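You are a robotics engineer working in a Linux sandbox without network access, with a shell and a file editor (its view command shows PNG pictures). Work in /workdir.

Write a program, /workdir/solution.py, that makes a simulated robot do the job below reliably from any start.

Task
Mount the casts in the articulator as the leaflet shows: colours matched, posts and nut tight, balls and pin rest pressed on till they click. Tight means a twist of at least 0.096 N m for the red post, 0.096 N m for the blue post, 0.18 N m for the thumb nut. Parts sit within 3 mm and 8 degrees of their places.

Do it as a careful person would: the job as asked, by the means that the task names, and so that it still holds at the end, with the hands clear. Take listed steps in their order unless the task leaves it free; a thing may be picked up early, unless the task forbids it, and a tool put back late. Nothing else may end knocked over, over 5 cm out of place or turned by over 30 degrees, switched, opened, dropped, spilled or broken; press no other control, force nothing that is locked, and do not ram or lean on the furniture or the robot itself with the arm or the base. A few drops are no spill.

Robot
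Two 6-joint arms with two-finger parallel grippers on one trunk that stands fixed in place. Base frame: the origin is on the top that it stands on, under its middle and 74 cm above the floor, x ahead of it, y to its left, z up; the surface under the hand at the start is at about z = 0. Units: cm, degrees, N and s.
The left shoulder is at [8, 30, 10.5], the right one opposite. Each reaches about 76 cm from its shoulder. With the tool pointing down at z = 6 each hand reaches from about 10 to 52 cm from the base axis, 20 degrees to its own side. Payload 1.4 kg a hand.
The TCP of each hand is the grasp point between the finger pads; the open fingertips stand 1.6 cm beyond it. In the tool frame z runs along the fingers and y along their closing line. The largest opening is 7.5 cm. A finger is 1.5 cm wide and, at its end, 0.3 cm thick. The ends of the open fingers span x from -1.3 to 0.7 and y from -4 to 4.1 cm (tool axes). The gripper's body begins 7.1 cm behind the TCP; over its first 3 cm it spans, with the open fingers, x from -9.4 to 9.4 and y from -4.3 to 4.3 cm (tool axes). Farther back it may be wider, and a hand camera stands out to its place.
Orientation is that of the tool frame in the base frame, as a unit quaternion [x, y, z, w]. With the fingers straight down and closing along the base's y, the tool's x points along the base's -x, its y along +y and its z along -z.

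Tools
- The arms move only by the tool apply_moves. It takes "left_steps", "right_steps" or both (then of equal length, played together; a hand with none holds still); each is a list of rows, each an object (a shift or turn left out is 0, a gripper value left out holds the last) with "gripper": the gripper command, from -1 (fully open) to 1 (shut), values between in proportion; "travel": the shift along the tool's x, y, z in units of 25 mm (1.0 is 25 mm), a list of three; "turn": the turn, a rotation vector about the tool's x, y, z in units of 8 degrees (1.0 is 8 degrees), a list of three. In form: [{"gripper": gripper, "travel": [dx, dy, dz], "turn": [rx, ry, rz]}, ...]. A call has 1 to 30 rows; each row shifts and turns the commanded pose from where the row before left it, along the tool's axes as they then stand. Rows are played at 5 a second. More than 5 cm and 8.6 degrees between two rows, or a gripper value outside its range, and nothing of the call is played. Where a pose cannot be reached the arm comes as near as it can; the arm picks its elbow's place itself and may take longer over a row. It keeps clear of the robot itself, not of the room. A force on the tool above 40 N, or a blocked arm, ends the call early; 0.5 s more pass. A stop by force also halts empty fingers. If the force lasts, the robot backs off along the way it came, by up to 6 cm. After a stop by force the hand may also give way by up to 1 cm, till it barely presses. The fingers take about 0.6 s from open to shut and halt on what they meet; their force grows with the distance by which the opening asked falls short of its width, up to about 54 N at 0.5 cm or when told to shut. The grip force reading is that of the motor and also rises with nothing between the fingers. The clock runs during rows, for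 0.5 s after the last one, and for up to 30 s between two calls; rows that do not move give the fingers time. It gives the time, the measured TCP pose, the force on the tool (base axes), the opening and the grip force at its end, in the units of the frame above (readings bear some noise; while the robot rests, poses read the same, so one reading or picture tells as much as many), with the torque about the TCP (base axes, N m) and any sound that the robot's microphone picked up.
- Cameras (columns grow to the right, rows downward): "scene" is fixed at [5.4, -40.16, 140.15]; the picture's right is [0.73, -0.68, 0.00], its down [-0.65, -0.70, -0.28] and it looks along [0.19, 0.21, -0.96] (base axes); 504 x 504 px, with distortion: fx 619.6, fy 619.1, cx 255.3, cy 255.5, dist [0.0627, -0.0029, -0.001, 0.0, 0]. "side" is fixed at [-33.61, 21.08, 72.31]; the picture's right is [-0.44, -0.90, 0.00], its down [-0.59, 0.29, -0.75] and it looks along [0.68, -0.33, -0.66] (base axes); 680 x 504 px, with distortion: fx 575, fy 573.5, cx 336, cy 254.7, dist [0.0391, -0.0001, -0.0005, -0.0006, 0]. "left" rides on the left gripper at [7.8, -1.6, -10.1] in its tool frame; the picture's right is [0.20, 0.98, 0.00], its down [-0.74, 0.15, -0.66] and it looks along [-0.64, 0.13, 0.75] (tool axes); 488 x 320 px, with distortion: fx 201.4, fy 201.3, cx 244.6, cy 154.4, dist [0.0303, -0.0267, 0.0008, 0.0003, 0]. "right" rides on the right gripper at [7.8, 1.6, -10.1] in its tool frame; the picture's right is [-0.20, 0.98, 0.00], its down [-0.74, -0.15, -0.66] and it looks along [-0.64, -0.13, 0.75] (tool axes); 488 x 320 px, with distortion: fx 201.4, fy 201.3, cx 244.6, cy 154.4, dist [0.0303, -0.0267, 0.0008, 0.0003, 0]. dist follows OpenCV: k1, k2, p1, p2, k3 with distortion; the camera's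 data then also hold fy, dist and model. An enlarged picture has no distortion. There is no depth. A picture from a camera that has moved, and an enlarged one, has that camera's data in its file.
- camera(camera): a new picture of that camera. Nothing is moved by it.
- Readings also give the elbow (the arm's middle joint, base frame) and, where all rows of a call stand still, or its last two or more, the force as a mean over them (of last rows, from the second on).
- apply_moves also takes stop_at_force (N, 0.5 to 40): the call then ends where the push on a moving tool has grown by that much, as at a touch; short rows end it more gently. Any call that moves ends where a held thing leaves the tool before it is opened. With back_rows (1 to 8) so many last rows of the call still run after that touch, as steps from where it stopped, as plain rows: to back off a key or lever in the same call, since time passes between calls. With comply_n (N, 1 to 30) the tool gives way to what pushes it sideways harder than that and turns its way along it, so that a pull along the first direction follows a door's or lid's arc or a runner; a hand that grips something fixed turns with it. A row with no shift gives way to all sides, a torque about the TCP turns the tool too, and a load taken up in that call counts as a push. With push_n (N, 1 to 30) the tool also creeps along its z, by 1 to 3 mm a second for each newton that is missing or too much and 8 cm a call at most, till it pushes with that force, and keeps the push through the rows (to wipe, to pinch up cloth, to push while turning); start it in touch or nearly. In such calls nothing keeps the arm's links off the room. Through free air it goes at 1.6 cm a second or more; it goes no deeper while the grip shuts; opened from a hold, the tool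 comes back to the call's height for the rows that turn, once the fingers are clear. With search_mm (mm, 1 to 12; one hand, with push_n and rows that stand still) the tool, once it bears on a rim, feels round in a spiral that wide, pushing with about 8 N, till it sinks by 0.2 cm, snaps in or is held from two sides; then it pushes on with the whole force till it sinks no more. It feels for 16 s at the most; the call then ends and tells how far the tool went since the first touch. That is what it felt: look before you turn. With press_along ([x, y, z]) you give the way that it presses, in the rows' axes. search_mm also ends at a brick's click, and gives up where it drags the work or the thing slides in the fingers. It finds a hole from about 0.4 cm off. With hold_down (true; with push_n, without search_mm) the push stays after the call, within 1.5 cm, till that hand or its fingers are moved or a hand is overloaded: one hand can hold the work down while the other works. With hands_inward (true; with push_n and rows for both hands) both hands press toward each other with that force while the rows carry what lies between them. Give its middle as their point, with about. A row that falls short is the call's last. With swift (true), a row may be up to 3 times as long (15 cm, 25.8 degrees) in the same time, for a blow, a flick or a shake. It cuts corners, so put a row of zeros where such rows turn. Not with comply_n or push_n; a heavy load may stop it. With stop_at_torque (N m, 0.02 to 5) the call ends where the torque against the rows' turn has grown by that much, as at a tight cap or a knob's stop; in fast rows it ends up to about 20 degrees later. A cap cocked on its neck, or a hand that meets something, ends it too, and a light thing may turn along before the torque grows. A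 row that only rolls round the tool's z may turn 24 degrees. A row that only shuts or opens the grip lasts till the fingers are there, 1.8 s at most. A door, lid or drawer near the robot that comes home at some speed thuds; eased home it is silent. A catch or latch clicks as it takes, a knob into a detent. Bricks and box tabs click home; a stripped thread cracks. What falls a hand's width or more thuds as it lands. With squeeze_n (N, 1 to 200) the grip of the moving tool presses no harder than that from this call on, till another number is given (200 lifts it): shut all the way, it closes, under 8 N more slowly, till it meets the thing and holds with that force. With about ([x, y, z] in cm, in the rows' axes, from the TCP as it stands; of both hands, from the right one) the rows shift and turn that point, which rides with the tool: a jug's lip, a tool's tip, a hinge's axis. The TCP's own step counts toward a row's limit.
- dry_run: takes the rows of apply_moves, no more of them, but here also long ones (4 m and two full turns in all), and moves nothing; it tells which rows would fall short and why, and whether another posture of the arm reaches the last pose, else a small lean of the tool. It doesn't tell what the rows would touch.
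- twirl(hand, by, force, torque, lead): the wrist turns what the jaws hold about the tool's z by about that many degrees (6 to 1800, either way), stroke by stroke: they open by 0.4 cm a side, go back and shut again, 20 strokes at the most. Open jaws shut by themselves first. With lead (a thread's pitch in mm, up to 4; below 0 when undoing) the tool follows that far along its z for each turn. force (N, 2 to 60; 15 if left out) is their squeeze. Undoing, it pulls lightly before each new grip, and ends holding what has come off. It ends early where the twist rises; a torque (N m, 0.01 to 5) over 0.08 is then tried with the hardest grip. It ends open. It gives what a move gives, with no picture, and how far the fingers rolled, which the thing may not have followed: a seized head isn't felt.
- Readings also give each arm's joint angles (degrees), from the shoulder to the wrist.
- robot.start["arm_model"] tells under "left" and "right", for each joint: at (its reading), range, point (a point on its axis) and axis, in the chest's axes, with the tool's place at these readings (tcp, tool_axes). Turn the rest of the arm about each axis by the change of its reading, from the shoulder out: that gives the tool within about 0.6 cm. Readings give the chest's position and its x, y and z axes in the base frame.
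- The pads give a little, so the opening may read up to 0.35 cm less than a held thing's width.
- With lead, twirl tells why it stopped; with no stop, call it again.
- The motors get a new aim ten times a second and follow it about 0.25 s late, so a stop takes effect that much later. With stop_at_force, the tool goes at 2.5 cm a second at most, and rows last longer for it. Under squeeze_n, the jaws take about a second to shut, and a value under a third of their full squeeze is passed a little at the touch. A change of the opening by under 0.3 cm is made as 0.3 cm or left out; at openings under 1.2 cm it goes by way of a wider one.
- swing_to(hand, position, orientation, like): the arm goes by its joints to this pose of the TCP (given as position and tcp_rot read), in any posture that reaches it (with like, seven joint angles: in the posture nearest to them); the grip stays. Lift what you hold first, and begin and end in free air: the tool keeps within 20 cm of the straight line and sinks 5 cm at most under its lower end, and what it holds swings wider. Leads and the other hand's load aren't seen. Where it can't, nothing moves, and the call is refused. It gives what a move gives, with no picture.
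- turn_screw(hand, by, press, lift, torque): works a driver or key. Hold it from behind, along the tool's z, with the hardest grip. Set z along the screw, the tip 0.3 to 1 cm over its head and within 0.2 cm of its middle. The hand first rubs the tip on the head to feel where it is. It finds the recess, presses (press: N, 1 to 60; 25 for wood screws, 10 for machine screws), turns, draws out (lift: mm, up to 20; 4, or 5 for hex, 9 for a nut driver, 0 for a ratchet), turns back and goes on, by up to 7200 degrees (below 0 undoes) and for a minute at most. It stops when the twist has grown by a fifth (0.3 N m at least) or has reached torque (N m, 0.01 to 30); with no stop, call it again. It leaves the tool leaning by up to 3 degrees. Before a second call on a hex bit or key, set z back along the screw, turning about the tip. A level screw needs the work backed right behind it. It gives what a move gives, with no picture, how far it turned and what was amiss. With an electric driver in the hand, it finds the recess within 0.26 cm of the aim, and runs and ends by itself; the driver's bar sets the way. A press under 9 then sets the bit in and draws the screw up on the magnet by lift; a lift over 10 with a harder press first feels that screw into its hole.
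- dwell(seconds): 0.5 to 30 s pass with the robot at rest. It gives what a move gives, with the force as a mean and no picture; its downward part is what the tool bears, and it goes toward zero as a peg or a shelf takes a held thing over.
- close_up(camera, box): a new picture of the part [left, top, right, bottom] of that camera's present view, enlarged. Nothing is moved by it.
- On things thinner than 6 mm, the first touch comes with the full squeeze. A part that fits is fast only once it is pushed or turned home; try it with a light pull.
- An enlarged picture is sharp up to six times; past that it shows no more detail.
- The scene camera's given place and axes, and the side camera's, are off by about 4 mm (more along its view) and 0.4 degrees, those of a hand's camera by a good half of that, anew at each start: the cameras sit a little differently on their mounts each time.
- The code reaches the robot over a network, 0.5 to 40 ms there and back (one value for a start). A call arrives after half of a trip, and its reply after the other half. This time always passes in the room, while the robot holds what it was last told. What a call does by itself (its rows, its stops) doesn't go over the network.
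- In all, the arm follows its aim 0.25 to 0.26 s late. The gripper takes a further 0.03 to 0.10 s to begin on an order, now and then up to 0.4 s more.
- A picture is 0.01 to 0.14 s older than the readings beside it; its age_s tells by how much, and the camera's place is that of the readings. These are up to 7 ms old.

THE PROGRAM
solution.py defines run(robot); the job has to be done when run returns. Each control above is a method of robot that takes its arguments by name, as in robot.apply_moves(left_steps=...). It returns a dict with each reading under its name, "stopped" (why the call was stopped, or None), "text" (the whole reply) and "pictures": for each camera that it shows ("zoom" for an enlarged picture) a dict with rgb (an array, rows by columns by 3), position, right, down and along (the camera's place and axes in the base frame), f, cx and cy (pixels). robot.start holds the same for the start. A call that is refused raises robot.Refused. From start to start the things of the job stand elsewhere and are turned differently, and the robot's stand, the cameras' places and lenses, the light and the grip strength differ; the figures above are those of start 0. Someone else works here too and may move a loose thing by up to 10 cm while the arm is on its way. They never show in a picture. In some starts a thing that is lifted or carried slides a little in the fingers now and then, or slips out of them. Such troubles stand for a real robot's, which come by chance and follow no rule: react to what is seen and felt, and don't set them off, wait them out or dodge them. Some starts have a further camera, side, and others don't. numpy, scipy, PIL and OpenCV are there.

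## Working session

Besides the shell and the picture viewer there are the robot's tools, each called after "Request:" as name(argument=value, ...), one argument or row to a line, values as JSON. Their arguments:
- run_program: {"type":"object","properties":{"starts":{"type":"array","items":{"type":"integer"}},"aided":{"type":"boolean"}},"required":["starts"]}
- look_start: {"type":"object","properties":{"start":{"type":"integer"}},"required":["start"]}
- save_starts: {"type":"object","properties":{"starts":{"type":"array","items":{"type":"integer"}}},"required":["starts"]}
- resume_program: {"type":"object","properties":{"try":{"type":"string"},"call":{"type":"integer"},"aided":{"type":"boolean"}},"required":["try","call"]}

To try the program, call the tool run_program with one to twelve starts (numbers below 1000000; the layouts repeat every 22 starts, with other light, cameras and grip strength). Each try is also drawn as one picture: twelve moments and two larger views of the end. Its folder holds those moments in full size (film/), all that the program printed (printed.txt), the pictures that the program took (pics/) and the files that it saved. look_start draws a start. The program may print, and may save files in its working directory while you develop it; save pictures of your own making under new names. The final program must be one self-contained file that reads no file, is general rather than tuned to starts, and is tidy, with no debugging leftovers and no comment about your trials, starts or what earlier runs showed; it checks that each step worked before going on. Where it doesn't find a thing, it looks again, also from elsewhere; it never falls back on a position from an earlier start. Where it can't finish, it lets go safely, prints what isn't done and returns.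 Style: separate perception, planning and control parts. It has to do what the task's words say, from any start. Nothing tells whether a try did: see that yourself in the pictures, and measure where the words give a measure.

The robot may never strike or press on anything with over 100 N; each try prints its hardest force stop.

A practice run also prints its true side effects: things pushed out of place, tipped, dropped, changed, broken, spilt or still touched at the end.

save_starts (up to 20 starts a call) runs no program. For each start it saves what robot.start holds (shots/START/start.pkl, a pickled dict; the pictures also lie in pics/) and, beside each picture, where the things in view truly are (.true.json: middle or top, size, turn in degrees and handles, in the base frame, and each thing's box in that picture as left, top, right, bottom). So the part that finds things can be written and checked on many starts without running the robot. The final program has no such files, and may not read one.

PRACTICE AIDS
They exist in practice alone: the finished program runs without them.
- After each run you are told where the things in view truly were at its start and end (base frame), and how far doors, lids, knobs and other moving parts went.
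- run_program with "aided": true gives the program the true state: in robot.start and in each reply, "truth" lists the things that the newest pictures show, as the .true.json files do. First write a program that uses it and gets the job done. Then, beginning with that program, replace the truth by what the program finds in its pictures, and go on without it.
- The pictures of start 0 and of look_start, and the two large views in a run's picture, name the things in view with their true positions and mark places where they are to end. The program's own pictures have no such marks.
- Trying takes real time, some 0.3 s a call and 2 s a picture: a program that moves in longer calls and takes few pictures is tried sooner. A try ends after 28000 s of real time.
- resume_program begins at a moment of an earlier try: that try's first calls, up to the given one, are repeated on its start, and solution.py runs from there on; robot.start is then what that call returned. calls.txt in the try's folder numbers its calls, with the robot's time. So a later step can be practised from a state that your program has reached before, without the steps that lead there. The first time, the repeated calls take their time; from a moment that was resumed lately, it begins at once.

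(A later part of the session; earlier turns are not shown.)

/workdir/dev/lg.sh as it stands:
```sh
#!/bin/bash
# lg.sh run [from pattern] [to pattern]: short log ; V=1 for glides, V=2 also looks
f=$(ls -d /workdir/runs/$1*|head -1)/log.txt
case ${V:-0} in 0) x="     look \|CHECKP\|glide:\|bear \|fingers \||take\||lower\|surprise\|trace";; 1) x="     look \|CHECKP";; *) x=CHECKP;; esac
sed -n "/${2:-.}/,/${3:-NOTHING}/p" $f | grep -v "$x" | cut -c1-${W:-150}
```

```bash
cd /workdir && cat src/c_belief.py src/c_weyes.py
```

```text
# ======================================================================================
# Perception: one joint belief about the arms' errors and the places of things
# ======================================================================================


def spread(shift, turn):
    """The covariance of a small step with these standard deviations (cm; degrees)."""
    return np.diag(np.r_[np.broadcast_to(shift, 3), np.broadcast_to(turn, 3) * DEG] ** 2)


def reading_pose(reading, side):
    return pose(reading[f"{side}_position"], Rotation.from_quat(reading[f"{side}_tcp_rot"]).as_matrix())


def read_joints(chain, reading, side):
    """An arm's joint angles; the tool's pose tells them more finely than their own readings do."""
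    rough, fine = np.array(reading[f"{side}_joint angles"])[JOINTS] * DEG, chain.solve(reading_pose(reading, side))[0]
    return fine if np.abs(fine - rough).max() < 4 * DEG else rough


class HandError:
    """How a hand's true pose differs from its reading.

    The values are a shift and a lean of the arm's foot, then for each joint an offset, its give
    under the arm's weight and a wandering rest. Play in the gears is followed from the readings.
    """
    GIVE = np.array([0, 0.045, 0.045, 0.3, 0.5, 0]) * DEG
    WANDER = np.array([0.07, 0.06, 0.08, 0.15, 0.13, 0.15]) * DEG
    PRIOR = np.r_[1.1, 0.9, 0.5, np.array([0.7, 0.7, 0.7, 0.6, 0.6, 3.0, 3.0, 3.5]) * DEG, 0.5 * GIVE, WANDER]
    PLAY = np.array([0.12, 0, 0, 0.04, 0.05, 0.02]) * DEG

    def __init__(self, chain, at, joints):
        self.chain, self.at, self.values = chain, at, np.zeros(len(self.PRIOR))
        self.wandering = slice(at.stop - 6, at.stop)
        self.joints, self.play = joints, np.zeros(6)

    @property
    def footing(self):
        return shifted(turned(np.eye(4), rot(np.r_[self.values[3:5], 0]), self.chain.foot), self.values[:3])

    def joint_errors(self, joints):
        offsets, give, wander = self.values[5:].reshape(3, 6)
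        return offsets + (self.GIVE + give) * self.chain.torques(joints) + wander

    def true_pose(self, joints):
        return self.footing @ self.chain.forward(joints + self.joint_errors(joints))

    def joints_for(self, T):
        """The joint readings at which the hand is truly at T, and the room left in their range."""
        joints, slack = self.chain.solve(inverse(self.footing) @ T)
        joints = joints - self.joint_errors(joints - self.values[5:11])
        return joints, np.where(slack < -0.9, slack, self.chain.slack(joints))

    @property
    def pose(self):
        return self.true_pose(self.joints + self.play)

    def slope(self):
        """How a step of the true pose, in its own axes, depends on the values."""
        T = self.pose
        of_foot = adjoint(inverse(shifted(T, -self.chain.foot)))[:, :5]
        rates = self.chain.rates(self.joints + self.joint_errors(self.joints))
        rates = np.vstack([T[:3, :3].T @ rates[:3], T[:3, :3].T @ rates[3:]])
        return np.hstack([of_foot, rates, rates * self.chain.torques(self.joints), rates])


@dataclass
class Frame:
    """A thing or a camera: its pose in its parent's frame, and its place in the covariance."""
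    parent: str
    pose: np.ndarray
    at: slice


class Belief:
    """A Kalman filter over frames that hang on the room (None), on a hand or on each other."""

    def __init__(self):
        self.covariance = np.zeros((0, 0))
        self.frames, self.hands = {}, {}

    def _grow(self, count):
        self.covariance = np.pad(self.covariance, (0, count))
        return slice(len(self.covariance) - count, len(self.covariance))

    def _reset(self, at, covariance):
        self.covariance[at], self.covariance[:, at] = 0, 0
        self.covariance[at, at] = covariance

    def add_hand(self, side, chain, reading):
        hand = self.hands[side] = HandError(chain, self._grow(len(HandError.PRIOR)), read_joints(chain, reading, side))
        self._reset(hand.at, np.diag(hand.PRIOR ** 2))

    def put(self, name, parent, T, covariance):
        """Say anew where a frame is in its parent, forgetting what was known of it."""
        at = self.frames[name].at if name in self.frames else self._grow(6)
        self.frames[name] = Frame(parent, T, at)
        self._reset(at, covariance)

    def lose(self, name):
        """Forget where a thing is. Till it is found again it lies far under the floor, with all that rides on it."""
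        self.put(name, None, pose(-1000 * Z), np.zeros((6, 6)))

    def known(self, names):
        return [name for name in names if self.pose(name)[2, 3] > -100]

    def loosen(self, name, covariance):
        at = self.frames[name].at
        self.covariance[at, at] += covariance

    def _fade(self, at, kept, covariance):
        self.covariance[at] *= kept
        self.covariance[:, at] *= kept
        self.covariance[at, at] += (1 - kept ** 2) * covariance

    def fade(self, name, kept, covariance):
        """Let a frame's small offset from its parent partly give way to a new, unknown one."""
        frame = self.frames[name]
        frame.pose = nudge(kept * step_of(frame.pose))
        self._fade(frame.at, kept, covariance)

    def stir(self, name, shift, turn):
        """Allow for a slide and a spin of a thing on what it rests on (cm; degrees)."""
        level_axes = adjoint(pose(rotation=self.pose(name)[:3, :3].T))
        self.loosen(name, level_axes @ spread((shift, shift, 0), (0, 0, turn)) @ level_axes.T)

    def shake(self, side, turn):
        """Allow for a bend of each joint of an arm by about this many degrees."""
        at = self.hands[side].wandering
        self.covariance[at, at] += (turn * DEG) ** 2 * np.eye(6)

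    def hang(self, name, parent):
        """Let a frame ride with another parent from now on."""
        T, slope = self.relative(name, parent)
        frame = self.frames[name]
        self.covariance[frame.at] = slope @ self.covariance
        self.covariance[:, frame.at] = self.covariance @ slope.T
        frame.parent, frame.pose = parent, T

    def follow(self, side, reading):
        """Take a hand's new reading."""
        hand = self.hands[side]
        joints = read_joints(hand.chain, reading, side)
        way = norm((joints - hand.joints) * JOINT_WEIGHTS)
        hand.play = np.clip(hand.play - (joints - hand.joints), -hand.PLAY, hand.PLAY)
        hand.joints = joints
        kept = np.exp(-(way + min(10 * way, 2)) / 20)
        hand.values[-6:] *= kept
        self._fade(hand.wandering, kept, np.diag(hand.WANDER ** 2))

    def root(self, name):
        """The hand that a frame rides with, or None."""
        return self.root(self.frames[name].parent) if name in self.frames else name

    def pose(self, name):
        if name is None or name in self.hands:
            return self.hands[name].pose if name else np.eye(4)
        return self.pose(self.frames[name].parent) @ self.frames[name].pose

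    def _slope(self, name):
        slope = np.zeros((6, len(self.covariance)))
        if name in self.hands:
            slope[:, self.hands[name].at] = self.hands[name].slope()
        elif name is not None:
            frame = self.frames[name]
            slope = adjoint(inverse(frame.pose)) @ self._slope(frame.parent)
            slope[:, frame.at] = np.eye(6)
        return slope

    def relative(self, name, other):
        """A frame's pose in another, and how a step of it depends on the filter's state."""
        T = inverse(self.pose(other)) @ self.pose(name)
        return T, self._slope(name) - adjoint(inverse(T)) @ self._slope(other)

    def expect(self, names, other):
        """The poses of frames in another, and their joint covariance."""
        poses, slopes = zip(*(self.relative(name, other) for name in names))
        return poses, np.vstack(slopes) @ self.covariance @ np.vstack(slopes).T

    def surprise(self, name, other, T, information, gradient):
        """A finding's squared distance from what was expected, in standard deviations."""
        (expected,), covariance = self.expect([name], other)
        off = step_of(inverse(expected) @ T)
        return off @ np.linalg.solve(np.eye(6) + information @ covariance, information @ off + 2 * gradient)

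    def absorb(self, findings):
        """Take in findings (name, other frame, pose in it, information, gradient)."""
        information = block_diag(*(f[3] for f in findings))
        gradient = np.concatenate([f[4] for f in findings])
        taken = np.zeros(len(self.covariance))
        for _ in range(3):
            poses, slopes = zip(*(self.relative(*f[:2]) for f in findings))
            slope = np.vstack(slopes)
            off = np.concatenate([step_of(inverse(f[2]) @ T) for f, T in zip(findings, poses)])
            shared = self.covariance @ slope.T
            gain = np.linalg.solve(np.eye(len(off)) + slope @ shared @ information, shared.T).T
            step = gain @ (gradient + information @ (slope @ taken - off)) - taken
            taken += step
            for hand in self.hands.values():
                hand.values += step[hand.at]
            for frame in self.frames.values():
                frame.pose = frame.pose @ nudge(step[frame.at])
        self.covariance -= gain @ information @ shared.T
        self.covariance = (self.covariance + self.covariance.T) / 2

    def insist(self, name, other, T, shift, turn):
        """Take in that a frame is at T in another, within these deviations (cm; degrees)."""
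        self.absorb([(name, other, T, np.diag(1 / spread(shift, turn).diagonal()), np.zeros(6))])


# ======================================================================================
# Perception: looking at known things
# ======================================================================================

SIDES = ("left", "right")
SURE_MATCH = 0.58
SURPRISING = 20
MAST_POSE = pose((0, 0, 9), rot(-19 * DEG * Y))
MAST = Blob(np.array([(0, 0, 2, 5.2), (0, 0, 7, 4.2)] + [(*point(MAST_POSE, k * Z), 2.2) for k in range(0, 90, 2)]))


class Eyes:
    """Takes enlarged pictures, fits the things in them and hands the result to the belief."""

    def __init__(self, robot, belief):
        self.robot, self.belief = robot, belief
        self.lenses = {name: Picture(robot.start["pictures"][name]) for name in SIDES + ("scene",)}
        self.openings = {side: robot.start[f"{side}_grip_width"] for side in SIDES}
        self.viewpoints, self.random = {}, np.random.default_rng(0)
        belief.put("scene camera", None, self.lenses["scene"].read_pose, spread((0.35, 0.35, 0.6), 0.35))
        for side in SIDES:
            mount = inverse(reading_pose(robot.start, side)) @ self.lenses[side].read_pose
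            belief.put(f"{side} camera", side, mount, spread((0.22, 0.22, 0.3), 0.3))

    def picture(self, camera, points, margin):
        """An enlarged picture around points of the room, with a margin in cm."""
        lens = self.lenses[camera]
        seen = carry(inverse(self.belief.pose(f"{camera} camera")), points)
        pixels = lens.project(seen).clip(0, lens.size)
        reach = (pixels.max(0) - pixels.min(0)) / 2 + margin * lens.focal / max(np.median(seen[:, 2]), 5)
        half = lens.size / 2 * np.clip((2 * reach / lens.size).max(), 1 / 6, 0.995)
        middle = np.clip((pixels.max(0) + pixels.min(0)) / 2, half + 0.1, lens.size - half - 0.1)
        reply = self.robot.close_up(camera=camera, box=np.r_[middle - half, middle + half].tolist())
        return Picture(reply["pictures"]["zoom"])

    def whole_picture(self, camera):
        reply = self.robot.close_up(camera=camera, box=[0, 0, *self.lenses[camera].size.tolist()])
        return Picture(reply["pictures"]["zoom"])

    def look(self, camera, names, focus=None):
        """Look at the named things, or at points of them; returns how well each one matched."""
        if focus is None:
            focus = np.vstack([carry(self.belief.pose(n), SHAPES[n].corners) for n in names])
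        doubt = np.sqrt(self.belief.expect(names, f"{camera} camera")[1].diagonal().reshape(-1, 6)[:, :3].sum(1).max())
        return self.study(self.picture(camera, focus, 0.7 + 2.5 * doubt), camera, names)

    def see_fingers(self, side):
        """Learn how a hand's camera sits on its mount from where the fingertips show."""
        belief, frame, shape = self.belief, f"{side} camera", fingertips(self.openings[side])
        picture = self.picture(side, carry(belief.pose(side), shape.points), 1.0)
        poses, covariance = belief.expect([side], frame)
        fit, = fit_shapes(picture, [shape], poses, covariance + spread(0.15, 0.3), groups=[[0]])
        finding = side, frame, fit.pose, np.linalg.inv(spread(0.07, 1.5)), np.zeros(6)
        if fit.match > SURE_MATCH and belief.surprise(*finding) < SURPRISING:
            belief.absorb([finding])
        return fit

    def arms_in(self, camera):
        """What hides things from a camera: the arms' shapes, with their poses in its frame."""
        back = inverse(self.belief.pose(f"{camera} camera"))
        shapes = [(hand_shape(self.openings[side]), back @ self.belief.pose(side)) for side in SIDES]
        shapes.append((MAST, back))
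        for side, hand in self.belief.hands.items():
            if side != camera:
                balls = arm_balls(hand, side, hand.joints, self.openings[side])
                shapes.append((Blob(balls[(balls[:, 3] > 1.4) | (balls[:, 3] == 0.9)] + (0, 0, 0, 0.3)), back))
        return shapes

    def study(self, picture, camera, names):
        fits = self.fit(picture, camera, names)
        self.absorb(camera, fits, names[0])
        return fits

    def fit(self, picture, camera, names):
        """Fit the named things, and the other parts in view, to a picture."""
        belief, frame = self.belief, f"{camera} camera"
        back = inverse(belief.pose(frame))
        known = {n: back @ belief.pose(n) for n in belief.known(SHAPES)}
        fitted = [n for n, T in known.items() if n in names or n not in SCENERY and shows(picture, SHAPES[n], T)]
        fitted = sorted(fitted, key=lambda n: (n not in names, -SHAPES[n].radius))[:max(len(names), 7)]
        others = self.arms_in(camera) + [(SHAPES[n], T) for n, T in known.items() if n not in fitted]
        shapes, (poses, covariance) = [SHAPES[n] for n in fitted], belief.expect(fitted, frame)
        covariance = covariance + block_diag(*map(leeway, shapes, poses))
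        named = [k for k, n in enumerate(fitted) if n in names]
        groups = [[k for k, n in enumerate(fitted) if belief.root(n) != camera]] + [[k] for k in named]
        best = None
        for widen, scatter in self._searches(covariance):
            doubt = widen ** 2 * covariance
            start = scatter * self.random.multivariate_normal(np.zeros(len(doubt)), doubt, check_valid="ignore", method="eigh")
            fits = fit_shapes(picture, shapes, poses, doubt, others, groups, start)
            score = sum(f.length * (f.match - 0.3) for f in fits) / (1 + 0.04 * widen)
            if best is None or score > best[0]:
                best = score, fits
            if all(best[1][k].match > SURE_MATCH or best[1][k].length < 12 * (k > 0) for k in named):
                break
        return dict(zip(fitted, best[1]))

    @staticmethod
    def _searches(covariance):
        """For each search in turn: how much wider than the doubt it is, and how far off it sets out."""
        turn = np.sqrt(covariance.diagonal().reshape(-1, 6)[:, 3:].sum(1).max())
        count = 10 if turn > 4.5 * DEG else 3 if turn > 3 * DEG else 0
        return [(1, 0), (3, 0)] + [(1, 0.8)] * count

    def absorb(self, camera, fits, subject):
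        """Hand fits to the belief. Like views err alike, so each thing has an image that is a little off it.

        A surprising fit counts only for the subject of the look and for things that plainly match.
        """
        belief, frame, findings = self.belief, f"{camera} camera", {}
        fits = {name: fit for name, fit in fits.items() if fit.good}
        for name, fit in fits.items():
            image, eye = f"{name} as {camera} sees it", inverse(fit.pose)[:3, 3]
            if image not in belief.frames:
                belief.put(image, name, np.eye(4), np.zeros((6, 6)))
            change = norm(eye - self.viewpoints.get(image, -1e3 * eye)) / norm(eye - SHAPES[name].centre)
            self.viewpoints[image] = eye
            offness = np.linalg.inv(fit.information / 4 + np.linalg.inv(leeway(SHAPES[name], fit.pose)))
            belief.fade(image, 0.97 * np.exp(-change / 0.6), offness)
            findings[name] = image, frame, fit.pose, fit.information, fit.gradient
        for name, fit in fits.items():
            plain = fit.match > SURE_MATCH and (name == subject or belief.frames[name].parent is None and fit.length > 8)
            for size in 0.05 * 1.6 ** np.arange(8):
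                if belief.surprise(*findings[name]) < SURPRISING:
                    break
                if not plain:
                    del findings[name]
                    break
                if belief.frames[name].parent or lies(belief.pose(name)):
                    belief.loosen(name, spread(size, 12 * size))
                else:
                    belief.stir(name, size, 4 * size)
                if camera in SIDES and belief.frames[name].parent is None:
                    belief.shake(camera, size)
        if findings:
            belief.absorb(list(findings.values()))


def leeway(shape, T):
    """How far off a shape at the pose T in a camera's frame may seem to be; most of all in its distance."""
    sight = inverse(T)[:3, 3] - shape.centre
    covariance = spread(0.06, 0.07 / shape.radius / DEG)
    covariance[:3, :3] += np.outer(sight, sight) * (0.06 / shape.radius) ** 2
    about_centre = adjoint(pose(shape.centre))
    return about_centre @ covariance @ about_centre.T


def shows(picture, shape, T):
    corners = carry(T, shape.corners[::3])
    return (picture.inside(picture.project(corners)) & (corners[:, 2] > 3)).mean() > 0.15
```

```bash
cd /workdir && cat dev/view.py | head -30; V=2 W=220 dev/lg.sh 045_start179 "^.402 " "^.432 " | head -60; python3 dev/view.py 045_start179 404,407,409,411,413,416,419,421,426,428,429,431 4
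```

```text
"""view.py run call[,call..] [cols] [raw]: overlays of saved looks -> pics/m1.png"""
import sys,glob
src=''.join(open(f).read() for f in sorted(glob.glob('/workdir/src/*.py')))+open('/workdir/dev/spy.py').read()
exec(compile(src,'sol','exec'))
sys.path.insert(0,'/workdir/dev')
from rect import tile,out
def load_look(run,n):
    d=pickle.load(open(f'/workdir/runs/{run}/looks/{n:04d}.pkl','rb')); R=d['read']
    d['pic']=Picture(dict(rgb=cv2.imread(f'/workdir/runs/{run}/looks/{n:04d}.png')[:,:,::-1],f=d['focal'],cx=d['centre'][0]+.5,cy=d['centre'][1]+.5,position=R[:3,3],right=R[:3,0],down=R[:3,1],along=R[:3,2]))
    return d
def looks_of(run): return sorted(int(f[-8:-4]) for f in glob.glob(f'/workdir/runs/{run}/looks/*.png'))
if __name__=='__main__':
    run=sys.argv[1]; have=looks_of(run); ns=[]
    for a in sys.argv[2].split(','):
        lo,hi=(a.split('-')*2)[:2]; ns+=[n for n in have if int(lo)<=n<=int(hi)]
    cols=int(sys.argv[3]) if len(sys.argv)>3 else 3; ims=[]
    for n in ns:
        d=load_look(run,n); up=1.6 if cols<=2 else 1.08 if cols==3 else .82
        if d['camera']=='scene': up*=.66
        im=overlay(d['pic'],[] if len(sys.argv)>4 else [(SHAPES[k],f.pose) for k,f in d['fits'].items()],[(hand_shape(w) if isinstance(w,float) else w,T) for w,T in d['hands']],up)
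        cv2.putText(im,str(n),(4,16),0,.55,(255,0,255),2); ims.append(im)
    out(tile(ims,cols))
[402 562s]     look r blue ball m0.80 l14 d0.22
[402 562s]   truth blue ball [31.3, -6.0, 0.9] yaw 45.0 tilt 90 [-0.2, 2.0] belief [31.93 -6.05  0.89] yaw 135.0 tilt 90.0
[402 562s]    plan leg(right grip(tilt -70) [46.3  16.16  9.3 ] c5.0 last) -14.999999999999998
[402 562s] ||take right blue ball grip(tilt -70)
[404 565s]     look r blue ball m0.79 l5 d0.07
[406 567s]     look r blue ball m0.56 l13 d0.58
[407 567s]       at truth blue ball shows 0.61 score 0.96 top [ 0.93 32.16 -5.92  2.36]
[407 567s]       at truth blue ball shows 0.70 score 0.99 top [ 0.98 32.16 -5.92  2.36]
[407 567s]       at truth blue ball shows 0.77 score 0.86 top [ 0.86 31.74 -5.69  3.93]
[408 567s]    search right 1 lost []
[410 571s]     look r blue ball m0.73 l10 d0.25
[413 572s]     look r blue ball m0.66 l14 d0.17
[413 572s]   truth blue ball [31.3, -6.0, 0.9] yaw 45.0 tilt 90 [-0.2, 2.0] belief [31.81 -6.01  0.87] yaw 132.7 tilt 107.0
[414 574s]    fingers 1.71 32.5 {'squeeze_n': 35}
[416 575s]      surprise blue ball as right sees it 67
[416 575s]      surprise blue ball as right sees it 55
[416 575s]      surprise blue ball as right sees it 40
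[416 575s]      surprise blue ball as right sees it 24
[416 575s]     look r blue ball m0.74 l6 d0.66
[416 575s]    in hand [ 0.35  0.04 -0.21  0.01 -9.79  1.25]
[416 575s] |||lower right blue ball .
[418 580s]     look r beam m0.84 l73 d0.12 | blue post m0.84 l19 d0.06 | blue ball m0.74 l8 d0.16
[420 581s]     look r beam m0.82 l73 d0.04 | blue post m0.89 l20 d0.04 | blue ball m0.70 l6 d0.20
[424 584s]     look r beam m0.83 l11 d0.02 | blue post m0.90 l6 d0.05 | blue ball m0.84 l5 d0.08
[425 584s]     look s beam m0.78 l28 d0.88 | blue post m0.00 l0 d0.01 | blue ball m0.62 l8 d2.80 | base m0.51 l60 d0.43
[429 586s]     look r beam m0.86 l9 d0.05 | blue post m0.87 l5 d0.04 | blue ball m0.83 l5 d0.19
[429 586s]    = blue ball: true xy [0.08 0.09] z [10.6, 13.5] yaw -106 tilt 8 | belief [-0.01 -0.07  1.41] yaw 59.0 tilt 0.2
[430 588s]    glide: miss [0.13 0.18 0.55] F [3.  2.7 2.3] (10.3, 9)
[431 588s]     look r beam m0.94 l11 d0.01 | blue post m0.85 l5 d0.05 | blue ball m0.84 l4 d0.22
[431 588s]    sank to 1.06 [-0. -0.  0.] 10.3 9
[432 589s]    glide: miss [-0.09 -0.1  -0.19] F [-1.7 -1.3 -2.7] (10.3, 8)
```

```bash
cd /workdir && cat src/c_vision.py; sed -n 1,198p src/b_shapes.py
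```

```text
# ======================================================================================
# Perception: fitting shapes to pictures
# ======================================================================================


class Picture:
    """A picture without distortion, and the pose that the robot gives for its camera."""

    def __init__(self, data):
        self.rgb = np.ascontiguousarray(data["rgb"], np.float32)
        self.size = np.array(self.rgb.shape[1::-1])
        self.focal, self.centre = data["f"], np.array([data["cx"], data["cy"]]) - 0.5
        self.read_pose = camera_pose(data)
        self._gradients = {}

    def project(self, points):
        return self.focal * points[..., :2] / np.maximum(points[..., 2:], 0.5) + self.centre

    def inside(self, pixels, border=3):
        return ((pixels > border) & (pixels < self.size - 1 - border)).all(-1)

    def gradients(self, blur):
        """The colour gradients along columns and rows, and the brightness, at one blur."""
        if blur not in self._gradients:
            soft = cv2.GaussianBlur(self.rgb, (0, 0), blur)
            slopes = [cv2.Sobel(soft, cv2.CV_32F, dx, 1 - dx, scale=1 / 8) for dx in (1, 0)]
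            self._gradients[blur] = *slopes, cv2.GaussianBlur(self.rgb.mean(2), (0, 0), 2 * blur) + 25
        return self._gradients[blur]


def camera_pose(data):
    return pose(data["position"], rot(rotvec(np.array([data["right"], data["down"], data["along"]]).T)))


def sample(image, pixels):
    grid = np.ascontiguousarray(pixels, np.float32).reshape(pixels.shape[0], -1, 2)
    return cv2.remap(image, grid, None, cv2.INTER_LINEAR, borderMode=cv2.BORDER_REPLICATE).reshape(
        pixels.shape[:-1] + image.shape[2:])


@dataclass
class Outline:
    """The edge points of a shape that a picture should show."""
    points: np.ndarray
    pixels: np.ndarray
    normals: np.ndarray
    weights: np.ndarray
    rim: np.ndarray
    swell: np.ndarray


def visible_outline(picture, shape, T, others=()):
    """The outline of a shape at pose T in the camera's frame; others (shape, pose) may hide it."""
    eye = inverse(T)[:3, 3]
    points, tangents, lengths, outward, rim = shape.outline(eye)
    placed = carry(T, points)
    pixels = picture.project(placed)
    shown = np.flatnonzero(picture.inside(pixels) & (placed[:, 2] > 2))
    for other, P in [(shape, T), *others]:
        probes = carry(inverse(P) @ T, points[shown] + 0.04 * outward[shown])
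        its_eye, free = inverse(P)[:3, 3], np.ones(len(shown), bool)
        if (norm(np.cross(unit(probes - its_eye), other.centre - its_eye)) < other.radius).any():
            for solid in other.solids:
                free &= ~solid.blocks(its_eye, probes)
        shown = shown[free]
    along = (picture.project(placed[shown] + 0.01 * tangents[shown] @ T[:3, :3].T) - pixels[shown]) / 0.01
    normals = unit(along)[:, ::-1] * (1, -1)
    outside = picture.project(placed[shown] + 0.01 * outward[shown] @ T[:3, :3].T) - pixels[shown]
    swell = (outside * normals).sum(1) / 0.01
    return Outline(points[shown], pixels[shown], normals, lengths[shown] * norm(along), rim[shown], swell)


def edge_candidates(picture, outline, reach, blur, count=4):
    """The strongest edges near each outline point: their offsets along its normal, and strengths."""
    gx, gy, brightness = picture.gradients(blur)
    step = max(0.5, blur / 2)
    offsets = np.arange(-np.ceil(reach / step) - 1, np.ceil(reach / step) + 2) * step
    n = outline.normals[:, None]
    t = n[..., ::-1] * (1, -1)
    places = outline.pixels[:, None] + offsets[:, None] * n
    dx, dy = (sum(sample(g, places + s * t) for s in (-1.5, 0, 1.5)) / 3 for g in (gx, gy))
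    across, along = (norm(dx * v[..., :1] + dy * v[..., 1:]) for v in (n, t))
    left, middle, right = across[:, :-2], across[:, 1:-1], across[:, 2:]
    peak = (middle > left) & (middle >= right) & picture.inside(places[:, 1:-1], 1)
    contrast = np.maximum(across - 1.5 * along, 0)[:, 1:-1] * blur / sample(brightness, places[:, 1:-1])
    strength = np.where(peak, contrast ** 2 / (contrast ** 2 + 0.04 ** 2), 0)
    exact = offsets[1:-1] + step * np.clip((right - left) / (2 * (2 * middle - left - right) + 1e-9), -0.5, 0.5)
    best = np.argsort(-strength * np.exp(-0.5 * (exact / reach) ** 2), 1)[:, :count]
    return np.take_along_axis(exact, best, 1), np.take_along_axis(strength, best, 1)


def edge_misses(picture, outline, candidates, T, width):
    """For the shape at pose T: each outline point's way to its edge, and the trust in that."""
    offsets, strengths = candidates
    moved = ((picture.project(carry(T, outline.points)) - outline.pixels) * outline.normals).sum(1)
    misses = offsets - moved[:, None]
    likely = strengths * np.exp(-0.5 * (misses / width) ** 2)
    total = likely.sum(1)
    return (likely * misses).sum(1) / (total + 1e-9), total / (total + 0.25)


def pixel_slopes(picture, points, normals, T):
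    """How far points of a shape move along these directions of the picture with a step of T."""
    placed = carry(T, points)
    pull = picture.focal / placed[:, 2:] * np.c_[normals, -(normals * placed[:, :2]).sum(1) / placed[:, 2]] @ T[:3, :3]
    return np.c_[pull, np.cross(points, pull)]


def best_shift(picture, outlines, covariance):
    """The shift in the picture that lays outlines best on its edges, given the shift's covariance."""
    pixels, normals, weights = (np.concatenate([getattr(o, k) for o in outlines]) for k in ("pixels", "normals", "weights"))
    gx, gy, brightness = picture.gradients(1.5)
    doubled = np.stack([(gx * gx - gy * gy).sum(2), 2 * (gx * gy).sum(2)], -1)
    doubled /= (norm(doubled) + (0.03 * brightness) ** 2)[..., None]
    reach = int(np.clip(3.5 * np.sqrt(covariance.diagonal().max()), 4, 160))
    field_ = cv2.GaussianBlur(doubled.astype(np.float32), (0, 0), np.clip(reach / 25, 1, 3))
    stamp = np.zeros_like(field_)
    columns, rows = np.round(pixels).astype(int).clip(0, picture.size - 1).T
    np.add.at(stamp, (rows, columns), weights[:, None] * np.c_[normals[:, 0] ** 2 - normals[:, 1] ** 2, 2 * normals.prod(1)])
    score = cv2.matchTemplate(cv2.copyMakeBorder(field_, *[reach] * 4, cv2.BORDER_CONSTANT), stamp, cv2.TM_CCORR)
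    shifts = np.stack(np.meshgrid(*[np.arange(-reach, reach + 1.0)] * 2), -1)
    unlikely = (shifts @ np.linalg.inv(covariance + 4 * np.eye(2)) * shifts).sum(-1)
    return shifts.reshape(-1, 2)[(score / score.max() - 0.02 * unlikely).argmax()]


SWELL = 0.04


@dataclass
class Fit:
    """A shape's pose in the camera's frame, and what the picture alone says about a step from it."""
    pose: np.ndarray
    information: np.ndarray
    gradient: np.ndarray
    match: float
    length: float

    @property
    def good(self):
        return self.match > 0.45 and self.length > 2


def first_guess(picture, outlines, poses, covariance, groups, scale):
    """Steps that shift each group of outlines in turn onto the picture's edges."""
    steps = np.zeros(len(covariance))
    for group in groups:
        group = [k for k in group if len(outlines[k].points) > 5]
        slope, total = np.zeros((2, len(steps))), sum(outlines[k].weights.sum() for k in group)
        for k in group:
            middle = np.tile(outlines[k].points.mean(0), (2, 1))
            slope[:, 6 * k:6 * k + 6] = pixel_slopes(picture, middle, np.eye(2), poses[k]) * outlines[k].weights.sum() / total
        doubt = slope @ covariance @ slope.T
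        if np.sqrt(doubt.trace()) > 0.12 * scale:
            moved = [(outlines[k], poses[k] @ nudge(steps[6 * k:6 * k + 6])) for k in group]
            shift = best_shift(picture, [replace(o, pixels=picture.project(carry(T, o.points))) for o, T in moved], doubt)
            gain = covariance @ slope.T @ np.linalg.inv(doubt + (0.04 * scale) ** 2 * np.eye(2))
            steps, covariance = steps + gain @ shift, covariance - gain @ slope @ covariance
    return steps


def fit_shapes(picture, shapes, poses, covariance, others=(), groups=(), start=None):
    """Fit shapes whose expected poses in the camera's frame have this joint covariance.

    Others (shape, pose) only hide them. The search sets out from the steps in start, and first
    shifts each group of shapes as a whole. A shape may look thicker or thinner by about SWELL,
    so its thickness says little about its distance.
    """
    count = len(shapes)
    steps = np.zeros((count, 6)) if start is None else start.reshape(count, 6).copy()

    def placed():
        return [T @ nudge(s) for T, s in zip(poses, steps)]

    def outlines():
        now = list(zip(shapes, placed()))
        return [visible_outline(picture, *now[k], now[:k] + now[k + 1:] + list(others)) for k in range(count)]

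    def evidence(seen, found, width):
        information, gradient, trusts = np.zeros((count, 6, 6)), np.zeros((count, 6)), [np.zeros(0)] * count
        for k, (outline, candidates, T) in enumerate(zip(seen, found, placed())):
            if candidates is not None:
                miss, trusts[k] = edge_misses(picture, outline, candidates, T, width)
                slope = np.c_[pixel_slopes(picture, outline.points, outline.normals, T), outline.swell]
                weighted = slope.T * trusts[k] * outline.weights / (25 * width ** 2)
                full, pull = weighted @ slope, weighted @ miss
                share = full[:6, 6] / (full[6, 6] + SWELL ** -2)
                information[k], gradient[k] = full[:6, :6] - np.outer(share, full[6, :6]), pull[:6] - share * pull[6]
        return information, gradient, trusts

    scale = picture.focal / np.mean([max(point(T, s.centre)[2], 5) for s, T in zip(shapes, poses)])
    if groups:
        steps += first_guess(picture, outlines(), placed(), covariance, groups, scale).reshape(count, 6)
    fine = float(np.clip(0.025 * scale, 0.7, 1.2))
    for width in (np.array([0.16, 0.09, 0.05, 0]) * scale).clip(fine):
        seen = outlines()
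        blur = 1.0 if width < 3.5 else 1.5
        found = [edge_candidates(picture, o, 3 * width, blur) if len(o.points) else None for o in seen]
        for _ in range(5):
            information, gradient, _ = evidence(seen, found, width)
            information = block_diag(*information)
            pulled = gradient.ravel() + information @ steps.ravel()
            steps = (covariance @ np.linalg.solve(np.eye(6 * count) + information @ covariance, pulled)).reshape(-1, 6)
    fits = []
    for outline, T, information, gradient, trust in zip(seen, placed(), *evidence(seen, found, fine)):
        weights = outline.weights * np.where(outline.rim, 1, 0.5)
        match = float(trust @ weights / (weights.sum() + 1e-9) / 0.8)
        fits.append(Fit(T, information, gradient, match, outline.weights.sum() / scale))
    return fits
# ======================================================================================
# Shapes of the parts
# ======================================================================================

EDGE_SPACING = 0.12
ROUND = 40


def circle(radius, x=0.0, y=0.0):
    a = np.arange(ROUND) * 2 * np.pi / ROUND
    return np.c_[x + radius * np.cos(a), y + radius * np.sin(a)]


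def rectangle(x0, x1, y0, y1, radius=0.0):
    if not radius:
        return np.array([(x1, y1), (x0, y1), (x0, y0), (x1, y0)], float)
    centres = rectangle(x0 + radius, x1 - radius, y0 + radius, y1 - radius)
    return np.array([c + radius * np.array([np.cos(a), np.sin(a)])
                     for k, c in enumerate(centres) for a in (k + np.arange(4) / 3) * np.pi / 2])


def mirrored(*right_half):
    """An outline from its right half, listed from the front to the back."""
    return np.array(list(right_half) + [(-x, y) for x, y in right_half[::-1] if x], float)


def inset(outline, by):
    along = unit(np.roll(outline, -1, 0) - outline)
    inward = np.c_[-along[:, 1], along[:, 0]]
    before = np.roll(inward, 1, 0)
    return outline + by * (inward + before) / (1 + (inward * before).sum(1))[:, None]


def level(outline, z):
    return np.c_[outline, np.full(len(outline), z)]


@dataclass
class Solid:
    """A convex solid through rings of points; one that isn't drawn only hides what is behind it."""
    rings: np.ndarray
    colour: str
    drawn: bool = True

    def __post_init__(self):
        low, high = self.rings[:-1], self.rings[1:]
        self.sides = unit(np.cross(np.roll(low, -1, 1) - high, np.roll(high, -1, 1) - low))
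        self.ends = unit(np.array([np.cross(r - r.mean(0), np.roll(r, -1, 0) - r.mean(0)).sum(0) * s
                                   for r, s in ((self.rings[0], -1), (self.rings[-1], 1))]))
        every = 2 if self.rings.shape[1] == ROUND else 1
        self.normals = np.vstack([self.sides[:, ::every].reshape(-1, 3), self.ends])
        on_faces = np.vstack([low[:, ::every].reshape(-1, 3), self.rings[[0, -1], 0]])
        self.offsets = (self.normals * on_faces).sum(1)
        self.corners = self.rings.reshape(-1, 3)
        self.centre = (self.corners.min(0) + self.corners.max(0)) / 2
        self.radius = norm(self.corners - self.centre).max()

    def edges(self):
        """Each edge's two ends and the normals of its two faces."""
        count = self.rings.shape[1]
        faces = np.concatenate([np.tile(self.ends[0], (1, count, 1)), self.sides, np.tile(self.ends[1], (1, count, 1))])
        around = self.rings, np.roll(self.rings, -1, 1), faces[:-1], faces[1:]
        upward = self.rings[:-1], self.rings[1:], np.roll(self.sides, 1, 1), self.sides
        return [np.vstack([a.reshape(-1, 3), b.reshape(-1, 3)]) for a, b in zip(around, upward)]

    def contains(self, points):
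        return (points @ self.normals.T - self.offsets).max(1) < 0

    def entry(self, eye, points):
        """At which share of its way each ray from the eye to a point enters this solid; inf where it doesn't."""
        rays = points - eye
        near = np.flatnonzero(norm(np.cross(unit(rays), self.centre - eye)) < self.radius)
        speed = rays[near] @ self.normals.T
        reached = (self.offsets - self.normals @ eye) / np.where(np.abs(speed) < 1e-9, 1e-9, speed)
        enter = np.where(speed < 0, reached, 0).max(1, initial=0)
        leave = np.where(speed < 0, 1, reached).min(1, initial=1)
        out = np.full(len(points), np.inf)
        out[near] = np.where(enter < leave, enter, np.inf)
        return out

    def blocks(self, eye, points):
        return np.isfinite(self.entry(eye, points))


def prism(outline, z0, z1, colour, top=0.0, bottom=0.0, drawn=True):
    """An upright prism; top and bottom are the sizes of its chamfers."""
    rings = [level(inset(outline, bottom), z0)] if bottom else []
    rings += [level(outline, z0 + bottom), level(outline, z1 - top)]
    rings += [level(inset(outline, top), z1)] if top else []
    return Solid(np.array(rings), colour, drawn)


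@dataclass
class Mark:
    """A flat mark or the mouth of a hole, on a face that looks up (1) or down (-1)."""
    outline: np.ndarray
    z: float
    colour: str
    facing: int = 1

    def covers(self, points):
        along, towards = np.roll(self.outline, -1, 0) - self.outline, points[:, None, :2] - self.outline
        left = along[:, 0] * towards[..., 1] - along[:, 1] * towards[..., 0]
        return (left > 0).all(1) & (np.abs(points[:, 2] - self.z) < 0.1)


def along_edges(a, b):
    """Evenly spaced points on edges: their edge, place, direction and share of its length."""
    counts = np.maximum(np.round(norm(b - a) / EDGE_SPACING), 1).astype(int)
    edge = np.repeat(np.arange(len(a)), counts)
    fraction = (np.concatenate([np.arange(n) for n in counts]) + 0.5) / counts[edge]
    return edge, a[edge] + fraction[:, None] * (b - a)[edge], unit(b - a)[edge], (norm(b - a) / counts)[edge]


class Shape:
    """What a thing looks like: convex solids, flat marks and at most one ball (centre, radius)."""

    def __init__(self, solids, marks=(), ball=None):
        self.solids, self.marks, self.ball = list(solids), list(marks), ball
        rows = [self._solid_edges(s) for s in self.solids if s.drawn] + [self._mark_edges(m) for m in self.marks]
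        self.points, self.tangents, self.first, self.second, self.lengths, self.sharp, self.hollow = (
            np.concatenate(column) for column in zip(*rows))
        if ball:
            centre, radius = ball
            rings = [level(circle(radius * np.cos(a)), centre[2] + radius * np.sin(a)) for a in np.linspace(-1.3, 1.3, 7)]
            self.solids.append(Solid(np.array(rings), "grey", drawn=False))
        self.corners = np.vstack([s.corners for s in self.solids])
        self.centre = (self.corners.min(0) + self.corners.max(0)) / 2
        self.radius = norm(self.corners - self.centre).max()

    def _solid_edges(self, solid):
        a, b, first, second = solid.edges()
        edge, points, tangents, lengths = along_edges(a, b)
        first, second = first[edge], second[edge]
        cosine = (first * second).sum(1, keepdims=True)
        others = [s for s in self.solids if s.drawn and s is not solid]

        def buried(offset, solids=others):
            return np.any([s.contains(points + 0.015 * offset) for s in solids] + [np.zeros(len(points), bool)], 0)

        def seamless(face, other):
            beyond = 2 * unit(other - cosine * face)
            return buried(beyond - face, [s for s in others if s.colour == solid.colour]) & ~buried(beyond + face)

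        off_first, off_second = buried(first - second / 2), buried(second - first / 2)
        hollow = buried(first + second)
        keep = np.where(hollow, off_first ^ off_second, ~(off_first | off_second))
        keep &= ~(seamless(first, second) | seamless(second, first))
        first, second = (np.where((hollow & off)[:, None], -n, n) for off, n in ((off_first, first), (off_second, second)))
        return [v[keep] for v in (points, tangents, first, second, lengths, cosine[:, 0] < np.cos(33 * DEG), hollow)]

    @staticmethod
    def _mark_edges(mark):
        ring = level(mark.outline, mark.z)
        _, points, tangents, lengths = along_edges(ring, np.roll(ring, -1, 0))
        normals, yes = np.tile(mark.facing * Z, (len(points), 1)), np.ones(len(points), bool)
        return points, tangents, normals, normals, lengths, yes, ~yes

    def outline(self, eye):
        """The edge points that face an eye: place, direction, length, a way off the surface, rim or not."""
        sight = unit(eye - self.points)
        a, b = (sight * self.first).sum(1), (sight * self.second).sum(1)
        rim = ((a > 0) != (b > 0)) & ~self.hollow
        use = rim | (self.sharp & (np.minimum(a, b) > 0.08))
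        rows = [self.points[use], self.tangents[use], self.lengths[use], unit(self.first + self.second)[use], rim[use]]
        if self.ball:
            centre, radius = self.ball
            back = radius ** 2 / norm(eye - centre)
            frame = turn_onto(Z, unit(eye - centre))
            ring = level(circle(np.sqrt(radius ** 2 - back ** 2)), back) @ frame.T
            extra = [centre + ring, unit(np.cross(frame[:, 2], ring)), np.full(ROUND, 2 * np.pi * radius / ROUND),
                     unit(ring), np.ones(ROUND, bool)]
            rows = [np.concatenate(pair) for pair in zip(rows, extra)]
        return rows

    def colours_seen(self, eye, points):
        """For rays from the eye to points: at which share of their way they meet the shape, and its colour there."""
        entries = np.array([solid.entry(eye, points) for solid in self.solids])
        shares, colours = entries.min(0), np.array([s.colour for s in self.solids], object)[entries.argmin(0)]
        for mark in self.marks:
            colours[mark.covers(eye + shares.clip(0, 1)[:, None] * (points - eye))] = mark.colour
        return shares, colours


class Blob:
    """Balls (x, y, z, radius) that only hide what is behind them."""

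    def __init__(self, balls):
        self.balls, self.solids = balls, [self]
        self.centre = balls[:, :3].mean(0)
        self.radius = (norm(balls[:, :3] - self.centre) + balls[:, 3]).max()

    def blocks(self, eye, points):
        rays, centres = points - eye, self.balls[:, :3] - eye
        nearest = (rays @ centres.T / (rays ** 2).sum(1, keepdims=True)).clip(0, 1)
        return (norm(nearest[..., None] * rays[:, None] - centres) < self.balls[:, 3]).any(1)
```

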